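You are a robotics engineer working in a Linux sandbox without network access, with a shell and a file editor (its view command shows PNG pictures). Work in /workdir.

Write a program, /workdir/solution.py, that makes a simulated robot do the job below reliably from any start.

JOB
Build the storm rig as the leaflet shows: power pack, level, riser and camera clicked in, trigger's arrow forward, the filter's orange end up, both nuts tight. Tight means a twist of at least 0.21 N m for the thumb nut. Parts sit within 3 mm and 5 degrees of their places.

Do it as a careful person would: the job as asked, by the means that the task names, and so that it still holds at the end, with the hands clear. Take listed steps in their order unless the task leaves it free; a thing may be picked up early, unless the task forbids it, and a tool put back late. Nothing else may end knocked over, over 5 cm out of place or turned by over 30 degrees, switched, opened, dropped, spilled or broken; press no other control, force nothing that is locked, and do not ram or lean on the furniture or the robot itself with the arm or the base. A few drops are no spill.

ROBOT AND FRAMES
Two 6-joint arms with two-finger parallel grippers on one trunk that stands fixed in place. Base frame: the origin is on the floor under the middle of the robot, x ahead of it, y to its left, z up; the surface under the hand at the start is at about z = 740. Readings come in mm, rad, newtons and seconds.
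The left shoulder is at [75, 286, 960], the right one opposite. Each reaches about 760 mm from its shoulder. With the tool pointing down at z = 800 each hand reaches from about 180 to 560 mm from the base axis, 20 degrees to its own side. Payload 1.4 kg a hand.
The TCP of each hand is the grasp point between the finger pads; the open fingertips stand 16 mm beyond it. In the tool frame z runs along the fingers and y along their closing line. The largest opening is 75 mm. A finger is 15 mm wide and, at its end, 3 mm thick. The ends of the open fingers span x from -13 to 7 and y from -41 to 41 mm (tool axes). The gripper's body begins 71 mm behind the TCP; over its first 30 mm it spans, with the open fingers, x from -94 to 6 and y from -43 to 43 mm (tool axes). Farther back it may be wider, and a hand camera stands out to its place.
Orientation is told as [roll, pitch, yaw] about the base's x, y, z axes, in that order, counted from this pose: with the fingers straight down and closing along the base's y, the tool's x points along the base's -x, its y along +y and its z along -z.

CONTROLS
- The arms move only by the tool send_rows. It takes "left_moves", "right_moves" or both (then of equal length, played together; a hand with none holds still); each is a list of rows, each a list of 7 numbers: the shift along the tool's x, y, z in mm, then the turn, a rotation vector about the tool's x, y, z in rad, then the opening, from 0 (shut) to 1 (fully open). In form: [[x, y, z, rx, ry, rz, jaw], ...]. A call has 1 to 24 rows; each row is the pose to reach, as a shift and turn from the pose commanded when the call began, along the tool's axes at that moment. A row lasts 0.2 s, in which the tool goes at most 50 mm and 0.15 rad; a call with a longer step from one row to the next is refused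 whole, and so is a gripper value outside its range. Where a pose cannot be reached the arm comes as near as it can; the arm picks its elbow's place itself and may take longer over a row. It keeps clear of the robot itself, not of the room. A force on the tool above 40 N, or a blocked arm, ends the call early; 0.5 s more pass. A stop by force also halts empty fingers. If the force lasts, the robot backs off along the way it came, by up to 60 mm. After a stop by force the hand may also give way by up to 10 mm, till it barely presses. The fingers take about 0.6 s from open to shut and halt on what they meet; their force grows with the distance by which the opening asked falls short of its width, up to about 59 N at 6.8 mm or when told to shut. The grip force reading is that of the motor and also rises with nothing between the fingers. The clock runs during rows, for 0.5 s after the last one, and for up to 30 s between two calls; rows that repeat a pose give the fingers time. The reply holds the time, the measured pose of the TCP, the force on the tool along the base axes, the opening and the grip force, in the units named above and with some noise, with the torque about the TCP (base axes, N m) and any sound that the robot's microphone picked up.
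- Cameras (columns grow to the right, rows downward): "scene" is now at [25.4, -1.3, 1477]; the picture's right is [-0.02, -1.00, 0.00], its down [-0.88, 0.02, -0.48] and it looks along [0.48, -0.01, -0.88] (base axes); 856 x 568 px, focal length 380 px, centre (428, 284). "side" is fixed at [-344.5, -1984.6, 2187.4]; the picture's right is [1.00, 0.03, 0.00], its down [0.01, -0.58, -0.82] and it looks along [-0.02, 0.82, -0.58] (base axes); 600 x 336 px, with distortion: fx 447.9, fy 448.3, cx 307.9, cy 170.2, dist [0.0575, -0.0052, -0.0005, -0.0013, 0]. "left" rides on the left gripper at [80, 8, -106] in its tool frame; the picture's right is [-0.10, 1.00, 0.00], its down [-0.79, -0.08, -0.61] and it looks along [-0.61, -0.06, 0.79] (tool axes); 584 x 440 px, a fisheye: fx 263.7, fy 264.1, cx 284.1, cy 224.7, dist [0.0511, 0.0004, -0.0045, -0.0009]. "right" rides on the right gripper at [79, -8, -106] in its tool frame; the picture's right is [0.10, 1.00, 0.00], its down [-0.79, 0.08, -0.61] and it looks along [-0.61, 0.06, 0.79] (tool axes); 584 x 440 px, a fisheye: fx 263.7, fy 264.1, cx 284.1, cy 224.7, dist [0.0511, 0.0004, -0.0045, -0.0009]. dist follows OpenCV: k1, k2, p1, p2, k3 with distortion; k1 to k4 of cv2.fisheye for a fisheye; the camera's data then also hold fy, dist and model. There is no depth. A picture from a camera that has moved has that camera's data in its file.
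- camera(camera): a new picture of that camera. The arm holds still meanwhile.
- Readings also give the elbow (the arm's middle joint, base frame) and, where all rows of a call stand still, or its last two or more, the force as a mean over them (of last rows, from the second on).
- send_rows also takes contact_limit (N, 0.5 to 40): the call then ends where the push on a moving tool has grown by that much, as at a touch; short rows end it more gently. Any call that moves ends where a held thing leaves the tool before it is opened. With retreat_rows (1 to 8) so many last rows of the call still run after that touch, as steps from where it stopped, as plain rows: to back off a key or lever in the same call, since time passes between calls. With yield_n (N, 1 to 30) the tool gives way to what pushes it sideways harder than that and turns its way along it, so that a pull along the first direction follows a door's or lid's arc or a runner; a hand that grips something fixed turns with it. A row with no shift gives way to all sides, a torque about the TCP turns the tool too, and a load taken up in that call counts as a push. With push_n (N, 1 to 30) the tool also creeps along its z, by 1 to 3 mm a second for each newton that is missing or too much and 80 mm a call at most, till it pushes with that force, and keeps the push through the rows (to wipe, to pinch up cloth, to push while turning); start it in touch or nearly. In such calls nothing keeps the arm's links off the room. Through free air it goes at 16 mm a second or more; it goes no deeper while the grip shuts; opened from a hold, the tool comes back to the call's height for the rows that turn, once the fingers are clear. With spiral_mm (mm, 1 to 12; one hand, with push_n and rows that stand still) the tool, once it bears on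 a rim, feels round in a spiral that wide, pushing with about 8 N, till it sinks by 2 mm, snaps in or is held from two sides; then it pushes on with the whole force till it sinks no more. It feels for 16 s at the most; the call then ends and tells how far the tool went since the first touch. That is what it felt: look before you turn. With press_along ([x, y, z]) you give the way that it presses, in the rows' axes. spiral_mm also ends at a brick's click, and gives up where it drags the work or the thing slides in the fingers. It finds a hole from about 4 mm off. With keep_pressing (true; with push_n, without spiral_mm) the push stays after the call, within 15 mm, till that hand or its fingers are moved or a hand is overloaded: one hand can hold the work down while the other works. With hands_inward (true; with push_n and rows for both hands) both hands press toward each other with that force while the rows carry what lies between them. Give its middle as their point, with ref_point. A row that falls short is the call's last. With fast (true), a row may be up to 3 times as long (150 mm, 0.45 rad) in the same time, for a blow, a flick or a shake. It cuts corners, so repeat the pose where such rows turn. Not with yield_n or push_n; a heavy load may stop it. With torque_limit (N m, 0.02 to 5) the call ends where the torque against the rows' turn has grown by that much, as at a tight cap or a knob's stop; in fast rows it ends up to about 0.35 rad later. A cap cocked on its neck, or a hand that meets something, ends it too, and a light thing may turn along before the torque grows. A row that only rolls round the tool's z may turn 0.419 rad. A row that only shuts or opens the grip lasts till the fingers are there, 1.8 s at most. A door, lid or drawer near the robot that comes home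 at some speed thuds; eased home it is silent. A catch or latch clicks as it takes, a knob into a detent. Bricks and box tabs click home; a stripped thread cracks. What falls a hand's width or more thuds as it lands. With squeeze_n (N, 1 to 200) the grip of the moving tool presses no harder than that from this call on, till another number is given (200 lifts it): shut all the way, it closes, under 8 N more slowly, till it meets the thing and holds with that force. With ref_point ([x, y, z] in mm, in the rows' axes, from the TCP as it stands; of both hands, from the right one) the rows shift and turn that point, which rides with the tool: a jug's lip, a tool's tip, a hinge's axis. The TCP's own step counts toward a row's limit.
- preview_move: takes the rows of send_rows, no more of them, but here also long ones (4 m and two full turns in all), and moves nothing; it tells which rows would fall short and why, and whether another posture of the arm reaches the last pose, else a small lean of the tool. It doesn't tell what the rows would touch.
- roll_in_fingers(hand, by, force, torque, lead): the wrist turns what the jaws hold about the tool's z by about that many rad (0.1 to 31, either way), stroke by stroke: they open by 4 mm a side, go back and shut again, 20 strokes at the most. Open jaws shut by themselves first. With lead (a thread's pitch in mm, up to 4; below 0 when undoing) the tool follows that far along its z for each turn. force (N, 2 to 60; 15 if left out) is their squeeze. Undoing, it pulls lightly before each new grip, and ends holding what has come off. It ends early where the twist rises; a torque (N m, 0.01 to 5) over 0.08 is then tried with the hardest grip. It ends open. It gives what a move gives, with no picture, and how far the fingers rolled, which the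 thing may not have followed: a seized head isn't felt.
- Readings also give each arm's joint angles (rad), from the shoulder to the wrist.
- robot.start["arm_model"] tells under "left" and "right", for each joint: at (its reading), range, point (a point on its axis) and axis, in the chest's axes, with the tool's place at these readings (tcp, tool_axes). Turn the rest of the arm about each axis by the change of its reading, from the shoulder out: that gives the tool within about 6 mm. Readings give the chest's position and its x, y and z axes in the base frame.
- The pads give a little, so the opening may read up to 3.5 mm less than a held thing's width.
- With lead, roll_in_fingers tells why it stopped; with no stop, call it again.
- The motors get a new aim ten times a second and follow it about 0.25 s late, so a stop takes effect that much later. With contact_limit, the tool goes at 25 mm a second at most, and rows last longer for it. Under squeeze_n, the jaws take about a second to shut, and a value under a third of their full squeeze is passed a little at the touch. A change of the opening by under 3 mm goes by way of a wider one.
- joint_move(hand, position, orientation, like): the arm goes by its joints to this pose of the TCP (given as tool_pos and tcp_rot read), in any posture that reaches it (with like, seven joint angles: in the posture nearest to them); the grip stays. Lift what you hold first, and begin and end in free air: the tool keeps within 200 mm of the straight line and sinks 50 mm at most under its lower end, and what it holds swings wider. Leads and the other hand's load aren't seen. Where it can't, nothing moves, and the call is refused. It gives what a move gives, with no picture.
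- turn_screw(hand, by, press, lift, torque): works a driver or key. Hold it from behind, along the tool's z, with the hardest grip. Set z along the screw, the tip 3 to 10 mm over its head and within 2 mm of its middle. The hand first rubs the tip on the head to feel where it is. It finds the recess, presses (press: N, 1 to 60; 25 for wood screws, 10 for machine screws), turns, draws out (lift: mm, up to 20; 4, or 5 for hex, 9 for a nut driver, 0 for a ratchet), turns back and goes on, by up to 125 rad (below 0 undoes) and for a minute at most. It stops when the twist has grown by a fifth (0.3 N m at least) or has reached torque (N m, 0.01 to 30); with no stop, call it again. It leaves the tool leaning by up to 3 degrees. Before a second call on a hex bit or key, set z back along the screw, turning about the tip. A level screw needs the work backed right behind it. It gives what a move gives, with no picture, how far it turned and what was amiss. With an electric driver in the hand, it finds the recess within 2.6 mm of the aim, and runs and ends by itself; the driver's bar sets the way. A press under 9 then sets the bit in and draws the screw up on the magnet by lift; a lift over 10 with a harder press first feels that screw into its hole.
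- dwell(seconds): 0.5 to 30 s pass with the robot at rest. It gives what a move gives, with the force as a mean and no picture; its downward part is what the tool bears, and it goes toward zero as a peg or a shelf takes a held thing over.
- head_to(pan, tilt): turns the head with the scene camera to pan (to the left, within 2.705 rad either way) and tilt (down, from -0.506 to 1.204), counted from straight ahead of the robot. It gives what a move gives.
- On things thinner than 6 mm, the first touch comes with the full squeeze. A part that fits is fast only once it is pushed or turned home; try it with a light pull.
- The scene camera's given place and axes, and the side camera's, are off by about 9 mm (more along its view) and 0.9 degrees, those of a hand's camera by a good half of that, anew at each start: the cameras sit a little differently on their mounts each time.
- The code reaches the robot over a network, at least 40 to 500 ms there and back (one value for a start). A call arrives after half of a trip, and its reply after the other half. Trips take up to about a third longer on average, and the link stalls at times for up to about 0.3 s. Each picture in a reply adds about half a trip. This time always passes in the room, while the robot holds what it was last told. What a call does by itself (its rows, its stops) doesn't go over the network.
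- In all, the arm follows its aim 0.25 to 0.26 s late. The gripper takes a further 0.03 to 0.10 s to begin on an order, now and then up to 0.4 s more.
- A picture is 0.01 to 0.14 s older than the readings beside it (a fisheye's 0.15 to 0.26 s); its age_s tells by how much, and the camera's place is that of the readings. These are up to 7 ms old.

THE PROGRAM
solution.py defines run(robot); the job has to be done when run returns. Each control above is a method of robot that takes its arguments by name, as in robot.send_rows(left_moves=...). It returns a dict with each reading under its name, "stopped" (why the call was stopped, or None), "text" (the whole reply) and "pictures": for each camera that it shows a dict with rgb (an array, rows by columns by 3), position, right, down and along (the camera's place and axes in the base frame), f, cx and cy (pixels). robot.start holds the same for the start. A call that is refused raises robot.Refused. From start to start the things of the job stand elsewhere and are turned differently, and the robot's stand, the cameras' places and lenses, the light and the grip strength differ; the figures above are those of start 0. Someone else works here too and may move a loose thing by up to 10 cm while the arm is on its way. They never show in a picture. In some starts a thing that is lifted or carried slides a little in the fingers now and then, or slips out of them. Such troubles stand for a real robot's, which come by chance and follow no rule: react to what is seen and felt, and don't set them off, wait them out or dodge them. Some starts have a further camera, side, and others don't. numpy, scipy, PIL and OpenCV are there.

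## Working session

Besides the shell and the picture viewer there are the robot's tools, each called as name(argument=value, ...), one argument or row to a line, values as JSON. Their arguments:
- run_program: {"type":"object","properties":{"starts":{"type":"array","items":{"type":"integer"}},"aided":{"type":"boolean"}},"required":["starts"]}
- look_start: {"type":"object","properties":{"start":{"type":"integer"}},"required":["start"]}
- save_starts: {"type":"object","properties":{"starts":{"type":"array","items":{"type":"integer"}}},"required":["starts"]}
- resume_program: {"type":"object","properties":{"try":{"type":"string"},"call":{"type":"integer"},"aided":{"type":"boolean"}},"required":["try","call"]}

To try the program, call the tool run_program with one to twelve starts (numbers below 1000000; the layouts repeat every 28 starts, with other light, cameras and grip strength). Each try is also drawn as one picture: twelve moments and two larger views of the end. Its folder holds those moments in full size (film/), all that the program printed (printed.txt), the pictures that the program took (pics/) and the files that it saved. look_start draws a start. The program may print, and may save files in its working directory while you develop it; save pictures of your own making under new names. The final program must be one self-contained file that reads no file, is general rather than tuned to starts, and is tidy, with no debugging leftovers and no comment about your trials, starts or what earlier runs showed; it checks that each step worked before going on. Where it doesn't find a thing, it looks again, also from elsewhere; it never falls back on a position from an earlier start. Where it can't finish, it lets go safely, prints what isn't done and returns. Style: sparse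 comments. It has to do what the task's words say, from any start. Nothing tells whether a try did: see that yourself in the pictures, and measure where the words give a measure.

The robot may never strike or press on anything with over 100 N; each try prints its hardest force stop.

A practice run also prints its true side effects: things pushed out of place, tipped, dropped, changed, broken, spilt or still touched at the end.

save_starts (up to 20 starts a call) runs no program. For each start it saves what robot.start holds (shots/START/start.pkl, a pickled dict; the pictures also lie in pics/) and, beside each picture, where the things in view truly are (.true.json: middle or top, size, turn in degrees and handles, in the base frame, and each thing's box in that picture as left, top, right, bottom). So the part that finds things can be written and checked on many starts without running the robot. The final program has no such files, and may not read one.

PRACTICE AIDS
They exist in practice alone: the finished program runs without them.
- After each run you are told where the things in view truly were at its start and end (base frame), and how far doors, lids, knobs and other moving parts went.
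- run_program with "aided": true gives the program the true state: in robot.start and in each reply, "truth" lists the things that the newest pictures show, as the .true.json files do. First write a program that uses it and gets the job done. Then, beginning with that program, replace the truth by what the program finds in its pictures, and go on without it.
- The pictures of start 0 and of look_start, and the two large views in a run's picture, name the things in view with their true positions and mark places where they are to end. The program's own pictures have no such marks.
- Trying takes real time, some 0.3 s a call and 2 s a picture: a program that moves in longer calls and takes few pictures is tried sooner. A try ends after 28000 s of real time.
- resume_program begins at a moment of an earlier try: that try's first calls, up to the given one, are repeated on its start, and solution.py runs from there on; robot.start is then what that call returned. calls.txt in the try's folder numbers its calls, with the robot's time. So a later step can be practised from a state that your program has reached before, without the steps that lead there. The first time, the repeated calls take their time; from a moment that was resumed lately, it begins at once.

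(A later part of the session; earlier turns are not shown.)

```bash
cd /workdir && cat src/h_eyes.py src/i_hands.py
```

```text
# ---------------------------------------------------------------- seeing

Fit = namedtuple('Fit', 'M prior spread info merit')
# What gives a thing away: a colour, the heights at which it shows, and the width of that patch.
CUES = {PLATE: (YELLOW, [9], 200), ROOF: (SLATE, [3], 190), LEAFLET: (PAPER, [90, 130, 170], 250),
        RISER: (BLUE, [35], 50), NUT: (RED, [10], 28), LEVEL: (LIME, [18], 18), TRIGGER: (ORANGE, [20], 36),
        FILTER_STAND: (AMBER, [85, 95], 40), CAMERA: (BLACK, [35], 100), POST_STAND: (STEEL, [40, 70, 100, 130], 14),
        PACK: (BLACK, [22], 50), WEIGHT: (GREY, [10], 48), HOLDER: (GREY, [10, 25, 45, 65], 50)}
KIT = [*CUES, WEIGHT, NUT]
IN_STANDS = {FILTER_STAND: [(DARK_FILTER, pose((0, -20.5, 5)) @ spin(0, 0.03)), (TALL_FILTER, pose((0, 20.5, 5)) @ spin(0, 0.03))],
             POST_STAND: [(POST, pose((-35, 0, 5))), (POST, pose((35, 0, 5)))]}
MERITS = (0.62, 0.48)
UPRIGHT = np.array([0.15, 0.002, 0.002])


def on_table(shift, turn):
    return np.r_[shift, shift, UPRIGHT, turn]


class Eyes:
    """Keeps track of the arms and of the things on the table."""

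    def __init__(self, robot):
        self.robot, self.belief, self.rng = robot, Belief(), np.random.default_rng(0)
        self.arms = [Arm(self.belief, name) for name in ('left', 'right')]
        self.neck = Frame(self.belief, np.eye(4), np.zeros(6))
        self.head = Frame(self.belief, np.eye(4), [6, 6, 9, 0.012, 0.012, 0.012], self.neck)
        self.sounds, self.whites, self.table = [], {}, np.array([[200.0, -600], [750, 350]])
        self.take(robot.start)
        for arm in self.arms:
            arm.mount = inv(arm.told(arm.q)) @ told_pose(robot.start['pictures'][arm.name])
            arm.camera = Frame(self.belief, arm.mount, [4, 4, 7, 0.007, 0.007, 0.007], arm)
        self.things = [Thing(self.belief, kind) for kind in sorted(KIT, key=KIT.index)]
        self.plate = self.things[0]
        for stand in self.things[:]:
            for kind, local in IN_STANDS.get(stand.kind, ()):
                self.things.append(Thing(self.belief, kind))
                self.things[-1].reset(stand, local, [1.2, 0.8, 0.4, 0.02, 0.006, 0.015])
                self.things[-1].known = True

    def take(self, reply):
        for arm in self.arms:
            turn = Rotation.from_euler('xyz', reply[arm.name + '_tcp_rot']).as_matrix()
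            arm.read(pose(reply[arm.name + '_tool_pos'], turn) @ TOOL_DOWN)
            arm.opening = reply[arm.name + '_grip_width']
        return self.listen(reply)

    def listen(self, reply):
        self.sounds += re.findall(r'\w+', str(reply.get('heard', '')))
        return reply

    def clicked(self):
        return [sound for sound in self.sounds if sound in ('snap', 'pop')][-1:] == ['snap']

    def present(self):
        return [t for t in self.things if all(u.known for u in self.things if t.rides_on(u))]

    def riders(self, thing):
        return [t for t in self.things if t.rides_on(thing) and t.known or t is thing]

    # -- pictures

    def picture(self, arm=None):
        name = arm.name if arm else 'scene'
        return self.view(self.listen(self.robot.camera(camera=name))['pictures'][name], arm)

    def view(self, picture, arm=None):
        if arm:
            arm.read(told_pose(picture) @ inv(arm.mount))
        else:
            self.neck.local = told_pose(picture)
        view = View(picture, arm.camera if arm else self.head)
        for other in self.arms:
            if other is not arm:
                hand = hand_balls(other.opening)
                for T, balls in zip(other.kin.frames(other.q), (UPPER_BALLS, FOREARM_BALLS, WRIST_BALLS, hand)):
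                    view.block(apply(T, balls[:, :3]), balls[:, 3] + 3)
        spots = grid(*(np.linspace(40, n - 40, 34) for n in view.size))
        ground = self.ground(view, spots)
        bare = view.shows(spots) & (ground > self.table[0]).all(1) & (ground < self.table[1]).all(1)
        bare &= first_hits(self.scene(view), view.rays(spots))[1] < 0
        self.whites[arm] = view.balance(spots[bare], self.whites.get(arm, 150.0))
        return view

    @staticmethod
    def ground(view, uv):
        eye, rays = view.camera.T[:3, 3], view.rays(uv) @ view.camera.T[:3, :3].T
        return eye[:2] + rays[:, :2] * (TABLE - eye[2]) / np.minimum(rays[:, 2:], -0.01)

    def scene(self, view, apart=()):
        to_camera, arm = inv(view.camera.T), view.camera.parent
        scene = [(t.shape, to_camera @ t.T) for t in self.present() if t not in apart] + [(SHELF, to_camera)]
        if arm in self.arms:
            own = fingers(FINGER_ROOTS, arm.opening) + ([] if arm in apart else fingers(FINGER_TIPS, arm.opening))
            scene += [(shape, to_camera @ arm.T @ L) for shape, L in own + [(GRIPPER_BODY, np.eye(4))]]
        return scene

    def match(self, view, thing):
        riders = self.riders(thing)
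        return Match(view, [(t.shape, inv(thing.T) @ t.T) for t in riders], self.scene(view, riders))

    # -- following what is known

    def fit(self, match, M, spread, turns=None):
        """The best fit near M. `turns` are tried about the subject's z on top of its doubt."""
        size, J = match.size(M), match.pixel_rates(M)[1]
        loose = np.sqrt(np.diag(J @ spread @ J.T).max() + size ** 2 * np.diag(spread)[3:].max())
        starts = [(M, M)]
        if turns is not None or loose > 2:
            pace = np.clip(3.5 / size, 0.06, 0.2)
            count = int(min(2.5 * np.sqrt(spread[5, 5]), 0.5) / pace)
            found = sorted(match.search(M, spread, np.arange(-count, count + 1) * pace if turns is None else turns),
                           key=lambda item: -item[0])
            starts = []
            for score, N in found:
                if score > 0.7 * found[0][0] and all(gap(N, other)[1] > 0.5 for other, _ in starts):
                    starts.append((N, M if turns is None else pose(M[:3, 3], N[:3, :3])))
        fits = []
        for N, prior in starts[:4]:
            reach = np.clip(min(2.5 * loose, size / 6), 3, 9)
            N, share, info = match.refine(N, prior, spread, np.geomspace(reach, 2, 3 + (reach > 5)))
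            fits.append(Fit(N, prior, spread, info, share * np.sqrt(match.colours(N)[1])))
        return max(fits, key=lambda fit: fit.merit, default=Fit(M, M, spread, np.zeros((6, 6)), 0.0))

    def accept(self, view, frame, fit):
        after = np.linalg.inv(np.linalg.inv(fit.spread) + fit.info)
        self.belief.correct(self.belief.relation(frame, view.camera), fit.spread, untwist(inv(fit.prior) @ fit.M), after)

    def expected(self, view, frame):
        M = inv(view.camera.T) @ frame.T
        blur = norm(M[:3, 3]) / view.f[0]
        noise = np.r_[np.full(3, 0.1 + 0.25 * blur), np.full(3, 0.002 + 0.002 * blur)]
        return M, self.belief.spread(frame, view.camera) + np.diag(noise ** 2)

    def see_fingers(self, view, arm):
        match = Match(view, fingers(FINGER_TIPS, arm.opening), self.scene(view, [arm]))
        M, spread = self.expected(view, arm)
        fit = self.fit(match, M, spread)
        if fit.merit > 0.5:
            self.accept(view, arm, fit)

    def track(self, view, thing, learn=True, least=0.45):
        """True if the thing shows where it is expected, False if it should but doesn't, None if it is out of sight."""
        match, (M, spread) = self.match(view, thing), self.expected(view, thing)
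        in_sight = match.colours(M)[0]
        if in_sight < 0.15:
            return None
        fit = self.fit(match, M, spread)
        shift = untwist(inv(M) @ fit.M)
        surprise = shift @ np.linalg.solve(spread, shift)
        if fit.merit > least and surprise < (40 if fit.merit < 0.7 else 80):
            if learn:
                self.accept(view, thing, fit)
            return True
        return False if in_sight > 0.6 else None

    def middle(self, thing):
        return apply(thing.T, thing.shape.middle)

    def loose(self):
        return [t for t in self.things if t.known and t.parent is None]

    def look(self, arm, *subjects):
        """Follows what a hand's camera shows, the subjects each by itself. Gives the view and what was seen."""
        view, seen = self.picture(arm), {}
        away = {t: norm(self.middle(t) - view.camera.T[:3, 3]) for t in self.loose() if t.kind is not LEAFLET}
        if not arm.held:
            self.see_fingers(view, arm)
        near = sorted((t for t in away if away[t] < 330 + 2 * t.shape.reach), key=lambda t: away[t] / t.shape.reach)
        racked = [t for t in self.things if t.parent in near and t.parent.kind in IN_STANDS]
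        for thing in dict.fromkeys([*near, *racked, *subjects]):
            seen[thing] = self.track(view, thing)
        for thing in near:
            in_sight = self.match(view, thing).colours(inv(view.camera.T) @ thing.T)[0]
            if seen[thing] is False and any(seen.values()) or not thing.examined and in_sight > 0.7 and away[thing] < 340:
                seen[thing] = self.examine(view, thing, seen[thing])
        return view, seen

    def examine(self, view, thing, seen):
        """Makes sure which way round a thing stands, and looks for it near by if it has been moved."""
        if thing.examined and not thing.kind.grips:
            return None
        match, spot = self.match(view, thing), self.middle(thing)[:2]
        merit = self.fit(match, *self.expected(view, thing)).merit if seen else 0.0
        if not (seen and thing.kind.round):
            seen = self.find(view, thing, max(merit + 0.04, 0.55), [spot], 4) or seen
        if not seen:
            spots = [other for other in self.likely_spots(view, thing, 8) if norm(other - spot) < 160]
            seen = any(self.find(view, thing, least, spots) for least in MERITS)
        if not seen and norm(self.middle(thing) - view.camera.T[:3, 3]) < 340:
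            thing.not_at.append(spot)
            thing.lose()
        thing.examined = seen
        return seen

    # -- finding things

    def unexplained(self, view, apart=()):
        """A mask of the pixels that show the table's top or something on it that is not accounted for."""
        uv = grid(*(np.arange(1.5, n, 4) for n in view.size))
        rays = view.rays(uv)
        free = (first_hits(self.scene(view, apart), rays, -0.5)[1] < 0) & view.shows(uv)
        return cv2.resize(np.float32(free.reshape(len(np.unique(uv[:, 0])), -1).T), tuple(view.size)) > 0.9

    def likely_spots(self, view, thing, count):
        """Places on the table where the thing's telling colour shows and nothing known accounts for it."""
        colour, heights, width = CUES[thing.kind]
        xs, ys = (np.arange(a, b, 5.0) for a, b in zip(*self.table + ((-15,), (15,))))
        uv = view.pixel(grid(heights, xs, ys)[:, [1, 2, 0]] + TABLE * EZ)
        tones = view.sample(uv, view.tones)
        sign = np.max([likeness(tones, tone(np.multiply(colour[:3], shade))) for shade in (1, colour[3])], 0)
        sign *= np.clip(norm(tones - tone(np.ones(3))) / 0.15 - 0.5, 0, 1)
        free = view.sample(uv, np.float32(self.unexplained(view, self.riders(thing))))
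        if np.ptp(colour[:3]) < 0.05:
            ground = self.ground(view, uv)
            free *= ((ground > self.table[0] + 10) & (ground < self.table[1] - 10)).all(1)
        sign, free = (cv2.GaussianBlur(v.reshape(len(heights), len(xs), -1).mean(0), (0, 0), width / 16)
                      for v in (sign * free, free))
        sign /= 0.2 + 0.8 * free
        if view.camera is not self.head:
            sign *= np.hypot(xs[:, None] - view.camera.T[0, 3], ys - view.camera.T[1, 3]) < 420
        spots = []
        while len(spots) < count and sign.max() > 0.08:
            i, j = np.unravel_index(sign.argmax(), sign.shape)
            spots.append((xs[i], ys[j]))
            cv2.circle(sign, (int(j), int(i)), int(5 + width / 10), 0, -1)
        return spots

    def scan(self, view, thing, spot, shift):
        """The best fit of the thing standing about `spot`, turned any way."""
        match = self.match(view, thing)
        M = inv(view.camera.T) @ standing(*spot, 0) @ pose(-match.middle * (1, 1, 0))
        seen = adjoint(inv(view.camera.T @ M)) @ view.camera.jacobian()
        spread = seen @ self.belief.P @ seen.T + np.diag(np.square([shift, shift, 0.6, 0.006, 0.006, 0.15]))
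        count = 1 if thing.kind.round else int(2 * PI / np.clip(6 / match.size(M), 0.13, 0.26)) + 1
        return self.fit(match, M, spread, np.arange(count) * 2 * PI / count)

    def find(self, view, thing, merit, spots=None, shift=None):
        shift = shift or 4 + thing.shape.reach / 7
        spots = self.likely_spots(view, thing, 5) if spots is None else spots
        best = None
        for spot in spots:
            fit = self.scan(view, thing, spot, shift)
            in_sight = self.match(view, thing).colours(fit.M)[0]
            place = apply(view.camera.T @ fit.M, thing.shape.middle)[:2]
            if fit.merit < 0.7 and any(norm(place - wrong) < 20 for wrong in thing.not_at):
                continue
            if in_sight > 0.35 and fit.merit * (0.7 + 0.3 * in_sight) > merit:
                best, merit = fit, fit.merit * (0.7 + 0.3 * in_sight)
            if merit > 0.8:
                break
        if best is None:
            return False
        T = view.camera.T @ best.M
        thing.reset(None, standing(T[0, 3], T[1, 3], yaw_of(T)), on_table(40, 0.3))
        thing.known = True
        M, spread = self.expected(view, thing)
        match = self.match(view, thing)
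        N, _, info = match.refine(best.M, M, spread, (2,))
        self.accept(view, thing, Fit(N, M, spread, info, merit))
        return True

    def outline_table(self, view):
        """Finds the rectangle that takes in the most of the table's colour and the least of any other."""
        xs, ys = np.arange(120, 1050, 8.0), np.arange(-1000, 800, 8.0)
        uv = view.pixel(grid(xs, ys, [TABLE]))
        off = np.abs(view.sample(uv, cv2.blur(view.tones, (3, 3))) - tone(np.ones(3)))
        gain = ((off < (0.6, 0.2, 0.2)).all(1) - 0.5) * view.sample(uv, np.float32(self.unexplained(view)))
        gain, spans = gain.reshape(len(xs), -1), [slice(None), slice(None)]
        for axis in (1, 0, 1, 0):
            total = np.cumsum(gain[spans[0]].sum(0) + 0.1 if axis else gain[:, spans[1]].sum(1) + 0.1)
            last = (total - np.minimum.accumulate(total)).argmax()
            spans[axis] = slice(total[:last + 1].argmin(), last + 1)
        if len(xs[spans[0]]) > 30 and len(ys[spans[1]]) > 60:
            self.table = np.array([xs[spans[0]][[0, -1]], ys[spans[1]][[0, -1]]]).T

    def find_missing(self, view, merits=MERITS):
        for merit in merits:
            for thing in self.things:
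                if not thing.known and self.find(view, thing, merit):
                    thing.examined = False
                    if thing.kind is LEAFLET and view.camera is self.head:
                        self.outline_table(view)

    def survey(self):
        """Checks every thing with the head camera and looks for those that are missing."""
        view = self.picture()
        if not self.plate.known:
            self.outline_table(view)
        for thing in self.loose():
            if (thing.kind.grips or not thing.examined) and self.track(view, thing, learn=False) is False:
                self.find(view, thing, MERITS[0])
                thing.examined = False
        self.find_missing(view)
        return view


# ---------------------------------------------------------------- moving

PARKED = np.array([-1.5, -0.1, 1.8, 1.3, 1.57, 0])
ROW_MM, ROW_RAD, ROWS = 44.0, 0.13, 24


def paced(start, poses, limits):
    """Picks rows from closely spaced poses, so that the hand starts and stops gently and keeps to the limits."""
    shift, turn = gap(np.vstack([start[None], poses[:-1]]), poses)
    steps = np.maximum(shift, turn * ROW_MM / ROW_RAD)
    gone = np.cumsum(steps)
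    limits = np.minimum(limits, np.sqrt(36 + 18 * np.minimum(gone, gone[-1] - gone)))
    rows, spent = [], 0.0
    for i, cost in enumerate(steps / limits):
        if spent + cost > 1 and i:
            rows.append(poses[i - 1])
            spent = 0.0
        spent += cost
    return np.array(rows + [poses[-1]])


class Hands(Eyes):
    def other(self, arm):
        return self.arms[arm is self.arms[0]]

    def layout(self, base=None):
        """The things that no hand holds, with their doubt against `base` or the plate."""
        free = [t for t in self.present() if not any(t.rides_on(arm) for arm in self.arms)]
        return {t: (t.T, min(t.doubt(base or self.plate), 20)) for t in free}

    def command(self, name, **arguments):
        try:
            return self.take(getattr(self.robot, name)(**arguments))
        except self.robot.Refused as refusal:
            raise Setback(f'a move was refused: {refusal}')

    def play(self, arm, rows, **options):
        """Sends rows: poses in the tool's axes."""
        arm.aim = arm.aim @ rows[-1]
        rows = [[*row.tolist(), float(arm.jaw / FULL_OPENING)] for row in untwist(np.asarray(rows))]
        reply = self.command('send_rows', **{arm.name + '_moves': rows}, **options)
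        if arm.held and not arm.holds():
            part, arm.held, arm.jaw = arm.held, None, FULL_OPENING
            part.lose()
            arm.bear(0)
            raise Setback(f'the {part.kind.name} slipped out of the fingers')
        return reply

    def follow(self, arm, q, limits=ROW_MM, **options):
        """Runs along closely spaced joint readings. Gives the reply of a call that was stopped, else None."""
        poses = paced(arm.told(arm.q), arm.told(q), limits)
        poses = np.vstack([poses, poses[[-1, -1]]])
        for part in np.array_split(poses, -(-len(poses) // ROWS)):
            reply = self.play(arm, inv(arm.told(arm.q)) @ part, **options)
            if reply['stopped']:
                return reply
            shift, turn = gap(arm.told(arm.q), part[-1])
            if shift > 25 or turn > 0.15:
                raise Setback(f'the {arm.name} arm fell short of its way')
        return None

    def straight(self, arm, T, speed=ROW_MM, **options):
        shift, turn = gap(arm.T, T)
        q = arm.kin.joints(line(arm.T, T, int(max(shift, 300 * turn)) + 1))
        if joint_room(q[-1]) < -0.01:
            raise Setback(f'the {arm.name} arm cannot reach there')
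        return self.follow(arm, q, speed, **options)

    def reach(self, arm, T, within=0.6, speed=ROW_MM, **options):
        """Goes straight to T and takes up what the soft joints leave."""
        for _ in range(4):
            shift, turn = gap(arm.T, T)
            if max(shift, 120 * turn) < within:
                break
            if self.straight(arm, T, speed, **options):
                raise Setback(f'the {arm.name} hand met something on its way')

    def travel(self, arm, q):
        """Goes to joint readings, if it can at a height where nothing that has been moved can be in the way."""
        load = apply(inv(arm.T) @ arm.held.T, arm.held.shape.skin) if arm.held else ()
        for floor in (TABLE + 95, TABLE):
            found = route(arm, q, max(arm.opening, arm.jaw), self.layout(), load, self.other(arm), self.rng, floor)
            if found:
                if self.follow(arm, found[0], np.clip(1.1 * found[1], 10, ROW_MM)):
                    raise Setback(f'the {arm.name} arm was stopped on its way')
                return
        raise NoWay(f'there is no free way for the {arm.name} arm')

    def park(self, arm):
        if np.abs(arm.q - PARKED).max() > 0.1:
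            self.travel(arm, PARKED)

    def go(self, arm, T):
        self.park(self.other(arm))
        self.travel(arm, arm.kin.joints(T))

    def set_jaw(self, arm, opening, **options):
        arm.jaw = opening
        return self.play(arm, [np.eye(4)], **options)

    def swing_clear(self):
        """Lifts both hands over anything that may stand on the table and swings them aside."""
        for arm in self.arms:
            high = np.clip(arm.q - (0, 0.22, 0, 0, 0, 0), *(LIMITS + (0.05, -0.05)).T)
            q = np.vstack([joint_line(arm, arm.q, high, 4.0)[1:], joint_line(arm, high, PARKED, 4.0)[1:]])
            if self.follow(arm, q):
                raise Setback(f'the {arm.name} arm met something on its way')

    def viewpoints(self, arm, point, distances, count=160):
        """Joint readings at which the hand's camera has a free view of a point."""
        heading = np.arctan2(point[1] + 300 * arm.side, point[0] - 60)
        yaw, tilt, across, up, distance = self.rng.uniform([-1.1, -0.15, -0.4, 0.15, distances[0]],
                                                           [1.1, 0.75, 0.4, 0.5, distances[1]], (count, 5)).T
        cameras = spin(2, heading + yaw) @ spin(1, -tilt) @ TOOL_DOWN @ arm.camera.local
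        rays = (cameras[:, :3, :3] @ unit(np.c_[across, -up, np.ones(count)])[..., None])[..., 0]
        cameras[:, :3, 3] = point - distance[:, None] * rays
        q = arm.kin.joints(cameras @ inv(arm.camera.local))
        q = q[joint_room(q) > 0.15]
        if len(q):
            things, table, own = clearance(arm, q, FULL_OPENING, self.layout())
            q = q[(things > 22) & (table > 45) & (own > 10)]
        return q
```

```bash
cd /workdir && cat src/j_skills.py src/k_job.py
```

```text
# ---------------------------------------------------------------- handling parts

Seat = namedtuple('Seat', 'base at entry drop')
GRIP_SPREAD = np.array([1.0, 0.3, 1.0, 0.01, 0.015, 0.01])
CREEP_SPREAD = np.array([0.3, 0.05, 0.3, 0.002, 0.005, 0.002])
SLIDE_SPREAD = np.array([5, 0.3, 5, 0.01, 0.15, 0.02])
SEAT_SPREAD = np.array([0.4, 0.4, 0.4, 0.006, 0.006, 0.012])
PITCH, THREAD, TIGHT = 1.25, 7.0, 0.29


def backed(T, distance):
    return T @ pose((0, 0, -distance))


class Skills(Hands):
    def see_held(self, view, arm):
        """Follows the part in the hand, which may have slid."""
        part = arm.held
        self.belief.loosen(arm.grasp.slot, CREEP_SPREAD)
        match, (M, spread) = self.match(view, part), self.expected(view, part)
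        slide = adjoint(inv(part.local)) * SLIDE_SPREAD
        if self.fit(match, M, spread + slide @ slide.T).merit > self.fit(match, M, spread).merit + 0.08:
            self.belief.loosen(arm.grasp.slot, SLIDE_SPREAD)
        return self.track(view, part, least=0.3)

    def watch(self, arm, base=None, held=True):
        """Looks at the part in the hand and at what it is to meet."""
        before = base and base.T
        view, _ = self.look(arm, *filter(None, [base]))
        if held and self.see_held(view, arm) is False:
            raise Setback(f'the {arm.held.kind.name} does not show in the hand')
        if base and (base not in self.present() or norm(base.T[:3, 3] - before[:3, 3]) > 15):
            raise Setback(f'the {base.kind.name} does not stand as expected')

    def tool_for(self, arm, T):
        """The tool's pose that brings the held part to T."""
        return T @ inv(arm.held.T) @ arm.T

    def best_twin(self, costs, arm, grip, kind, T, layout):
        for margin in (1, 0):
            found = costs(arm, grip, kind, T, layout, margin)
            if np.isfinite(found.min()):
                return kind.twins[found.argmin()]
        raise Setback(f'there is no room for the hand at the {kind.name}')

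    def actual_grip(self, arm):
        return replace(arm.grip, T=inv(arm.held.T) @ arm.T)

    def held_twin(self, costs, arm, T, base=None):
        return self.best_twin(costs, arm, self.actual_grip(arm), arm.held.kind, T, self.layout(base))

    def close_in(self, arm, thing, hold):
        """Brings the open fingers round a thing. `hold` is the tool's pose in the thing's frame."""
        def check():
            seen = self.look(arm, thing)[1][thing]
            if thing.kind.round:
                thing.local = thing.local @ spin(2, yaw_of(before) - yaw_of(thing.T))
            if seen is False or max(gap(before, thing.T) / np.array([18, 0.2])) > 1:
                raise Setback(f'the {thing.kind.name} does not stand as expected')
            q = arm.kin.joints(np.array([backed(thing.T @ hold, back) for back in (0, 15, 30)]))
            if clearance(arm, q, arm.jaw, without(self.layout(thing), thing))[0].min() < -5:
                raise Setback(f'something stands in the way to the {thing.kind.name}')
        before = thing.T
        self.go(arm, backed(thing.T @ hold, BACK_OFF))
        check()
        self.reach(arm, backed(thing.T @ hold, BACK_OFF - 5), 8)
        self.reach(arm, backed(thing.T @ hold, 26), 3, 10)
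        check()
        if gap(arm.T, backed(thing.T @ hold, 26))[0] > 4:
            self.reach(arm, backed(thing.T @ hold, 26), 3, 10)
        self.reach(arm, thing.T @ hold, 1.2, 6, contact_limit=14)

    def back_off(self, arm, distance=BACK_OFF):
        path = line(arm.T, backed(arm.T, distance), int(distance))
        path = path[np.cumprod(joint_room(arm.kin.joints(path)) > 0) > 0]
        if len(path):
            self.straight(arm, path[-1], 14)

    def let_go(self, arm, play=4.0, distance=BACK_OFF):
        arm.held = None
        self.set_jaw(arm, open_for(arm.grip, play))
        arm.bear(0)
        self.back_off(arm, distance)

    def take_hold(self, part, way):
        arm, grip, kind = way.arm, way.grip, part.kind
        hold = self.best_twin(pick_costs, arm, grip, kind, part.T, without(self.layout(part), part)) @ grip.T
        arm.jaw, arm.grip = open_for(grip), grip
        self.close_in(arm, part, hold)
        offset = untwist(inv(arm.T) @ part.T @ hold) * (1, 0, 1, 0, 1, 0)
        self.set_jaw(arm, 0)
        if not arm.holds():
            self.let_go(arm, 9)
            raise Setback(f'the fingers did not get hold of the {kind.name}')
        arm.held, arm.home, arm.aim = part, (part.parent, part.local), arm.told(arm.q)
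        arm.grasp.reset(arm, twist(offset), GRIP_SPREAD * (1 if grip.fine else (1.5, 2, 1.5, 6, 2, 6)))
        part.reset(arm.grasp, inv(hold), np.zeros(6))
        arm.bear(kind.mass)

    def pick(self, part, way):
        self.take_hold(part, way)
        self.reach(way.arm, raised(way.arm.T, part.kind.lift + HOVER), 4, 8)

    def put_down(self, arm, spot):
        part = arm.held
        spot = spot @ self.held_twin(pick_costs, arm, spot)
        self.go(arm, self.tool_for(arm, raised(spot, 20)))
        self.watch(arm)
        if flat_distances(self.layout(part), apply(spot, footprint(part.shape))).min() < -2:
            raise Setback(f'the spot for the {part.kind.name} is not free')
        self.reach(arm, self.tool_for(arm, raised(spot, 5)), 2, 8)
        self.straight(arm, self.tool_for(arm, raised(spot, -5)), 3, contact_limit=5)
        part.reset(None, standing(*part.T[:2, 3], yaw_of(part.T)), on_table(3, 0.04))
        part.setbacks.clear()
        self.let_go(arm, 8)
        self.look(arm, part)

    def slide_plate(self, way, goal):
        """The plate is too heavy to carry: the hand takes half of its weight and slides it."""
        arm, plate = way.arm, self.plate
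        self.take_hold(plate, way)
        path = slide(plate.T, goal, int(max(gap(plate.T, goal) / np.array([40, 0.3]))) + 2)
        try:
            self.straight(arm, raised(arm.T, 8), 6)
            for T in path[1:]:
                self.straight(arm, self.tool_for(arm, standing(*T[:2, 3], yaw_of(T), plate.T[2, 3])), 10)
            self.reach(arm, self.tool_for(arm, standing(*goal[:2, 3], yaw_of(goal), plate.T[2, 3])), 4, 8)
            strain = inv(arm.aim) @ arm.told(arm.q)
            self.note('strain', untwist(strain) * np.r_[1, 1, 1, 57, 57, 57])
            self.play(arm, line(np.eye(4), strain, 12))
        finally:
            plate.reset(None, standing(*plate.T[:2, 3], yaw_of(plate.T)), on_table(5, 0.05))
            plate.known = True
            self.let_go(arm, 8)
        self.look(arm, plate)

    def drag(self, part, way, shift):
        """Draws a flat part over the table with shut fingertips."""
        arm, before = way.arm, part.T
        arm.jaw = 0
        self.go(arm, raised(part.T @ way.grip.T, 25))
        for height in (12, 5):
            if not self.look(arm, part)[1][part] or norm(part.T[:3, 3] - before[:3, 3]) > 18:
                raise Setback(f'the {part.kind.name} does not stand as expected')
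            self.reach(arm, pose(part.T[:3, 3] + height * EZ, before[:3, :3]) @ way.grip.T, 1.0, 6)
        self.straight(arm, raised(arm.T, -12), 3, contact_limit=4)
        self.press(arm, -EZ, 8)
        start = arm.T
        for share in np.linspace(0, 1, int(norm(shift) / 25) + 2)[1:]:
            self.straight(arm, pose(share * shift + (arm.T - start)[2, 3] * EZ) @ start, 6, push_n=8,
                          press_along=(-EZ @ arm.T[:3, :3]).tolist())
        part.reset(None, pose((arm.T - start)[:3, 3] * (1, 1, 0)) @ part.T, on_table(10, 0.1))
        self.reach(arm, raised(arm.T, 25), 5, 10)
        self.look(arm, part)

    # -- fitting

    def press(self, arm, direction, force, rows=6, **options):
        along = direction @ arm.T[:3, :3]
        return self.play(arm, [np.eye(4)] * rows, push_n=force, press_along=along.tolist(), **options)

    def press_home(self, arm, part):
        """Presses on a part's top with shut fingertips; it then lies flat in its seat."""
        def over(height):
            return backed(pose(apply(part.T, part.kind.top) + height * EZ, turn), FINGER[0, 0])
        turn = arm.T[:3, :3]
        self.set_jaw(arm, 0)
        self.reach(arm, over(20), 3, 12)
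        self.look(arm, part)
        self.reach(arm, over(8), 1.5, 8)
        self.straight(arm, over(-4), 3, contact_limit=5)
        for force in (12, 18, 24) if part.kind.clicks else (8,):
            if not self.clicked():
                self.press(arm, -EZ, force, 8)
        self.reach(arm, over(30), 6, 10)

    def insert(self, arm, seat):
        """Brings the held part into a seat, which lies at `at` in the frame of `base`, and leaves it there."""
        part, kind, (base, at, entry, drop) = arm.held, arm.held.kind, seat
        twin = self.held_twin(seat_costs, arm, base.T @ at, base)
        depth, out, plain = norm(entry), unit(entry), kind not in FILTERS

        def tool(distance, up=0.0):
            return self.tool_for(arm, base.T @ at @ pose(distance * out + up * EZ) @ twin)

        def short():
            return (inv(base.T @ at) @ part.T)[:3, 3] @ out
        # A filter is seen edge-on, and only against a bright ground.
        self.go(arm, pose((0 if plain else -30) * base.T[:3, 1]) @ tool(depth + HOVER, 10))
        self.sounds.clear()
        self.watch(arm, base)
        if not plain:
            self.reach(arm, tool(depth + HOVER, 10), 3, 10)
        for height, within, speed in ((6, 1.0, 8), (2.5, 0.6, 4)):
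            self.reach(arm, tool(depth + height), within, speed)
            self.watch(arm, base, plain)
        self.note('aimed', (inv(base.T @ at) @ part.T)[:3, 3])
        self.reach(arm, tool(depth + 2), 0.6, 4)
        try:
            self.straight(arm, tool(drop - 2), 3, contact_limit=6)
            self.note('lowered', (inv(base.T @ at) @ part.T)[:3, 3])
            if short() > max(depth - 3 - 0.1 * depth, drop + 3):
                self.press(arm, -base.T[:3, :3] @ out, 10, spiral_mm=3)
                self.note('spiral', (inv(base.T @ at) @ part.T)[:3, 3])
            if not (drop or self.clicked()):
                self.press(arm, -base.T[:3, :3] @ out, 12, 8)
            self.watch(arm, base, plain)
            self.note('seen', (inv(base.T @ at) @ part.T)[:3, 3])
            if short() > drop + 4 and not self.clicked():
                raise Setback(f'the {kind.name} did not go home')
        except Setback:
            if arm.held and not self.clicked():
                self.reach(arm, pose((depth + HOVER - short()) * base.T[:3, :3] @ out) @ arm.T, 4, 8)
            if not (arm.held and self.clicked()):
                raise
        part.reset(base, at @ pose(short() * out * (kind is NUT)) @ twin, SEAT_SPREAD + 1.5 * np.r_[out, 0, 0, 0])
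        self.let_go(arm, distance=NUT_BACK_OFF if kind is NUT else BACK_OFF)
        self.look(arm, part)
        self.note('left', (inv(base.T @ at) @ part.T)[:3, 3], self.sounds)
        if kind.top and (not self.clicked() if kind.clicks else short() > 1.5):
            self.press_home(arm, part)
            self.look(arm, part)
            self.note('pressed home', (inv(base.T @ at) @ part.T)[:3, 3], self.sounds)
        if not self.clicked() if kind.clicks else kind is not NUT and short() > 3.5:
            raise Setback(f'the {kind.name} is not home')

    # -- screwing

    def twist_on(self, arm, rows):
        return float(np.dot(self.play(arm, rows)[arm.name + '_ft_torque'], -arm.T[:3, 2]))

    def stroke_range(self, arm, nut, grip):
        """The longest run of turns about a nut, clockwise, that the hand has room for."""
        yaws = np.arange(0, -4 * PI, -0.035)
        tools = pose(nut.T[:3, 3]) @ spin(2, yaws) @ grip.T
        free = set(roomy(arm, tools, open_for(grip, 5), without(self.layout(nut), nut))[0])
        runs = [list(run) for fits, run in itertools.groupby(range(len(yaws)), free.__contains__) if fits]
        return yaws[max(runs, key=len, default=[])]

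    def snug(self, arm, tools, friction):
        """Turns on in small steps while the twist grows. True once the nut is tight."""
        twists = []
        for before, T in itertools.pairwise(arm.told(arm.kin.joints(tools))):
            twists.append(self.twist_on(arm, [inv(before) @ T] * 2) - friction)
            if len(twists) > 2 and np.mean(twists[-3:]) > TIGHT:
                self.note('snug', np.round(twists, 2).tolist())
                return True
            if len(twists) > 11 and np.mean(twists[-3:]) < 0.06:
                break
        self.note('not snug', np.round(twists, 2).tolist())
        return False

    def screw(self, nut, seat):
        """Runs a nut down its stud stroke by stroke, and tightens it."""
        def tools(turns):
            return pose(nut.T[:3, 3]) @ spin(2, turns) @ grip.T

        def place():
            return np.abs(wrap(yaws - yaw_of(arm.T @ inv(grip.T)))).argmin()
        grip, frictions = usable_grips(NUT)[0], []
        arm, yaws = max(((arm, self.stroke_range(arm, nut, grip)) for arm in self.arms), key=lambda way: len(way[1]))
        if len(yaws) < 25:
            raise Setback('there is no room to turn the nut')
        arm.grip, arm.jaw = grip, open_for(grip, 5)
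        above = raised(tools(yaws), NUT_BACK_OFF - 8)
        self.go(arm, above[np.minimum(joint_room(arm.kin.joints(above)), 0.15).argmax()])
        self.look(arm, nut)
        self.reach(arm, tools(yaws[place()]), 2, 6, contact_limit=10)
        for _ in range(int(3 * THREAD / PITCH * 2 * PI / np.ptp(yaws))):
            self.follow(arm, arm.kin.joints(tools(yaws[place()::-1])))
            if self.look(arm, nut)[1][nut] is False:
                nut.lose()
                raise Setback('the nut is not on its stud')
            self.reach(arm, tools(yaws[0]), 1.2, 6)
            self.set_jaw(arm, 0)
            if not arm.holds():
                self.let_go(arm, 5, NUT_BACK_OFF)
                raise Setback('the fingers did not get hold of the nut')
            helix = raised(tools(yaws), (yaws - yaws[0]) * PITCH / (2 * PI) - 0.5)
            tight = False
            if self.follow(arm, arm.kin.joints(helix), torque_limit=0.12):
                tight = self.snug(arm, helix[place():], np.median(frictions or 0.08))
            else:
                frictions.append(self.twist_on(arm, [np.eye(4)]))
            nut.local = raised(nut.local, (yaws[place()] - yaws[0]) * PITCH / (2 * PI))
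            self.belief.loosen(nut.slot, [0.3, 0.3, 0.4, 0, 0, 0])
            self.note('stroke', np.ptp(yaws), (inv(seat.at) @ nut.local)[:3, 3], np.round(frictions[-1:], 2).tolist())
            self.set_jaw(arm, open_for(grip, 5))
            if tight:
                self.back_off(arm, NUT_BACK_OFF)
                self.look(arm, nut)
                if (inv(seat.at) @ nut.local)[2, 3] > 3:
                    raise Setback('the nut binds before it bears on the roof')
                return
        raise Setback('the nut does not get tight')


# ---------------------------------------------------------------- the job

class Builder(Skills):
    def __init__(self, robot):
        super().__init__(robot)
        self.fitted, self.done, self.attempt = {}, 0, None

    # -- looking round

    def visit(self, arm, point, distances=(200, 300)):
        """Looks at a point on the table with a hand's camera. Gives the view, or None if the arm cannot get there."""
        q = self.viewpoints(arm, point, distances)
        if not len(q):
            return None
        try:
            self.park(self.other(arm))
            self.travel(arm, q[np.argmin(norm(q - arm.q)[:6])])
        except NoWay:
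            return None
        return self.look(arm)[0]

    def tour(self):
        """Gauges both arms against the plate and has a close look at every thing."""
        self.survey()
        if not self.plate.known:
            raise Setback('the plate does not show')
        for arm in self.arms:
            for jaw in (FULL_OPENING, 30):
                arm.jaw = jaw
                self.visit(arm, self.middle(self.plate), (260, 340))
            for thing in self.loose():
                if not thing.examined and thing.kind is not LEAFLET and (thing.T[1, 3] < -40) == (arm.side > 0):
                    arm.jaw = self.rng.uniform(15, FULL_OPENING)
                    self.visit(arm, self.middle(thing))
        self.search()

    def search(self):
        """Looks with the head, and with the hands for what that does not show: first where it cannot see."""
        view = self.survey()
        points = grid(np.arange(max(self.table[0, 0], 170) + 20, 720, 40), np.arange(*self.table[:, 1], 40), [TABLE + 10])
        need = 1 + sum(8.0 * (norm(points - t.T[:3, 3]) < 90) for t in self.things if not t.known) + np.zeros(len(points))
        for _ in range(14):
            if view:
                uv, free = view.pixel(points), np.float32(self.unexplained(view))
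                need *= np.where(view.shows(uv) & (view.sample(uv, free) > 0.5), 0.15, 1)
            need *= flat_distances(self.layout(), points) > 0
            if all(t.known for t in self.things):
                return
            near = norm(points[:, None] - points) < 110
            best = (near @ need).argmax()
            need[near[best]] *= 0.5
            arms = sorted(self.arms, key=lambda arm: arm.side * points[best, 1])
            view = self.visit(arms[0], points[best], (240, 380)) or self.visit(arms[1], points[best], (240, 380))
            if view:
                self.find_missing(view, [0.6])

    # -- making room

    def pick_ways(self, part, layout):
        found = ways(pick_costs, self.arms, part.kind, part.T, layout)
        if min(found.values(), default=np.inf) > 5 and part.parent is None:
            found.update(odd_ways(self.arms, part.kind, part.T, layout, self.rng))
        return {key: cost + 1.5 * sum(part.setbacks[k] for k in key) for key, cost in found.items()}

    def easy_ways(self, kind):
        return {(arm, grip): 0 for arm in self.arms for grip in usable_grips(kind) if grip.cost < 0.2}

    def take_up(self, part, way):
        self.attempt = part, way
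        self.pick(part, way)

    def shift_aside(self, part, later):
        """Sets a part where it stands clear of a later layout. False if there is no way to."""
        layout = without(self.layout(part), part)
        way, spot = stopover(part.kind, self.pick_ways(part, layout), self.easy_ways(part.kind), layout, later,
                             self.table, self.rng)
        self.note('aside', part.kind.name, way and way.cost)
        if way:
            self.take_up(part, way)
            self.put_down(way.arm, spot)
        return way is not None

    def movable(self):
        return [t for t in self.loose() if t.kind.grips and t is not self.plate]

    def rig_for(self, part, plate=None):
        return rig_before(steps_of(part.kind)[-1], self.plate.T if plate is None else plate)

    def clear_the_rig(self):
        """Shifts the parts that could not be taken any more once the rig has grown beside them."""
        for part in self.movable():
            rig = self.rig_for(part)
            if can_pick(self.arms, part.kind, part.T, {}) and not can_pick(self.arms, part.kind, part.T, rig):
                self.shift_aside(part, rig)

    def get_at(self, part):
        """Draws a part nearer, or shifts a neighbour that bars the way to it. False if neither helps."""
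        kind, layout = part.kind, without(self.layout(part), part)
        if part.parent is None and kind.top and kind.top[2] < 20:
            way, shift = drag_plan(self.arms, kind, part.T, layout, self.rng)
            if way:
                self.note('drag', kind.name, shift, way.cost)
                self.drag(part, way, shift)
                return True
        now = len(self.pick_ways(part, layout))
        for other in sorted(self.movable(), key=lambda t: -t.shape.reach):
            if other is not part and norm(other.T[:3, 3] - part.T[:3, 3]) < 350:
                found = self.pick_ways(part, without(layout, other))
                if len(found) > now and self.shift_aside(other, {**self.rig_for(other),
                                                                 **lane(min(found, key=found.get)[0], part.T)}):
                    return True
        return False

    def place_plate(self):
        plate = self.plate
        self.empty_hands()
        goal, blockers = plate_plan(self.arms, plate, self.layout(), self.table)
        self.note('plate', plate.T[:2, 3], np.degrees(yaw_of(plate.T)), goal[:2, 3], np.degrees(yaw_of(goal)), [t.kind.name for t in blockers])
        swept = {Ghost(PLATE.shape, i): (T, 10) for i, T in enumerate(slide(plate.T, goal, 6))}
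        for part in blockers:
            if not (part.known and self.shift_aside(part, {**swept, **self.rig_for(part, goal)})):
                raise Setback(f'the {part.kind.name} cannot be shifted')
        if max(gap(plate.T, goal) * np.array([1, 100])) > 5:
            way = plate_way(self.arms, slide(plate.T, goal, 9), without(self.layout(), plate))
            if way is None:
                raise Setback('the plate cannot be slid into reach')
            self.slide_plate(way, goal)
            if max(gap(plate.T, goal) * np.array([1, 200])) > 20:
                raise Setback('the plate did not follow the hand')

    # -- the steps

    def seat_of(self, step):
        kind, under, at = STEPS[step]
        return Seat(self.plate if under is None else self.fitted[under], pose(at), kind.entry, kind.drop)

    def candidates(self, step):
        """The parts that may serve for a step; one that sits badly on the rig comes first."""
        parts = [t for t in self.present() if t.kind is STEPS[step][0] and t not in self.fitted.values()]
        return [t for t in parts if t.rides_on(self.plate)] or parts

    def choose(self, step):
        """The part to take for a step, how, and where to set it down if it has to be gripped anew."""
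        kind, (base, at, _, _), options = STEPS[step][0], self.seat_of(step), []
        for part in self.candidates(step):
            layout = without(self.layout(part), part)
            first = self.pick_ways(part, layout)
            second = ways(seat_costs, self.arms, kind, base.T @ at, without(self.layout(base), part), True)
            way = best_way(first, second)
            if way:
                options.append((way.cost, part, way, None))
            if kind in CUES and (way is None or way.cost > 4):
                way, spot = stopover(kind, first, second, layout, {}, self.table, self.rng)
                if way:
                    options.append((way.cost + 2, part, way, spot))
        return min(options, key=lambda option: option[0], default=[None] * 4)[1:]

    def fetch(self, step):
        """Gets the step's part into a hand, with a grip that serves at its seat."""
        name = STEPS[step][0].name
        if not self.candidates(step):
            raise Setback(f'no {name} is in sight')
        for _ in range(5):
            part, way, spot = self.choose(step)
            if way is None:
                if not any(self.get_at(part) for part in self.candidates(step)):
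                    break
                continue
            self.note('step', step, name, way.arm.name, np.degrees(lean_of(way.grip.T @ TOOL_DOWN)).round(), round(way.cost, 1), spot is not None)
            self.take_up(part, way)
            if spot is None:
                return way.arm
            self.put_down(way.arm, spot)
        raise Setback(f'there is no way to bring a {name} to its place')

    def put_back(self, arm):
        """Returns the held part to its stand, or to a free spot on the table."""
        part, (parent, local) = arm.held, arm.home
        if parent and parent.kind in IN_STANDS:
            return self.insert(arm, Seat(parent, local, (part.kind.lift - 8) * EZ, 0.0))
        spot = stopover(part.kind, {(arm, self.actual_grip(arm)): 0}, self.easy_ways(part.kind), self.layout(part),
                        self.rig_for(part), self.table, self.rng)[1]
        if spot is None and parent:
            raise Setback(f'there is no spot for the {part.kind.name}')
        self.put_down(arm, local if spot is None else spot)

    def empty_hands(self):
        for arm in self.arms:
            if arm.held:
                self.put_back(arm)

    def do_step(self, step):
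        kind, seat = STEPS[step][0], self.seat_of(step)
        if not (step in self.fitted and self.fitted[step].known):
            self.fitted.pop(step, None)
            arm = next((arm for arm in self.arms if arm.held), None)
            if not (arm and arm.held.kind is kind and arm.grip.fine and arm.held.setbacks[arm.grip] < 2):
                self.empty_hands()
                self.clear_the_rig()
                arm = self.fetch(step)
            part = arm.held
            self.insert(arm, seat)
            self.fitted[step] = part
        if kind is NUT:
            self.screw(self.fitted[step], seat)

    # -- setbacks

    def withdraw(self, arm):
        if clearance(arm, arm.q[None], arm.opening, self.layout())[0][0] < 12:
            self.back_off(arm, 30)
        self.park(arm)

    def recover(self):
        if self.attempt:
            part, way = self.attempt
            part.setbacks.update([way.arm, way.grip])
        if not any(arm.held for arm in self.arms):
            self.attempt = None
            for arm in self.arms:
                self.withdraw(arm)
            self.search()

    def persist(self, action, *arguments, tries=7):
        for attempt in range(tries):
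            try:
                if attempt:
                    self.recover()
                action(*arguments)
                self.attempt = None
                return
            except Setback as setback:
                print(f'Setback: {setback}.')
        raise Setback('too many setbacks')

    def build(self):
        self.swing_clear()
        self.persist(self.tour)
        self.persist(self.place_plate)
        for step in range(len(STEPS)):
            self.persist(self.do_step, step)
            self.done += 1

    def leave(self):
        """Lets go of what a hand still holds and takes both hands clear."""
        for arm in self.arms:
            for action in (self.put_back, self.put_back, self.release, self.withdraw, self.withdraw):
                try:
                    if arm.held or action == self.withdraw:
                        action(arm)
                except Setback as setback:
                    print(f'Setback: {setback}.')

    def release(self, arm):
        lowest = apply(arm.held.T, arm.held.shape.skin)[:, 2].min()
        try:
            self.straight(arm, raised(arm.T, TABLE - lowest - 3), 5, contact_limit=5)
        finally:
            self.let_go(arm, 8)


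def run(robot):
    builder = Builder(robot)
    try:
        builder.build()
    except Setback as setback:
        print(f'Stopped: {setback}.')
    builder.leave()
    left = [kind.name for kind, _, _ in STEPS[builder.done:]]
    print('Not done: ' + ', '.join(left) + '.' if left else 'The storm rig is built.')
```

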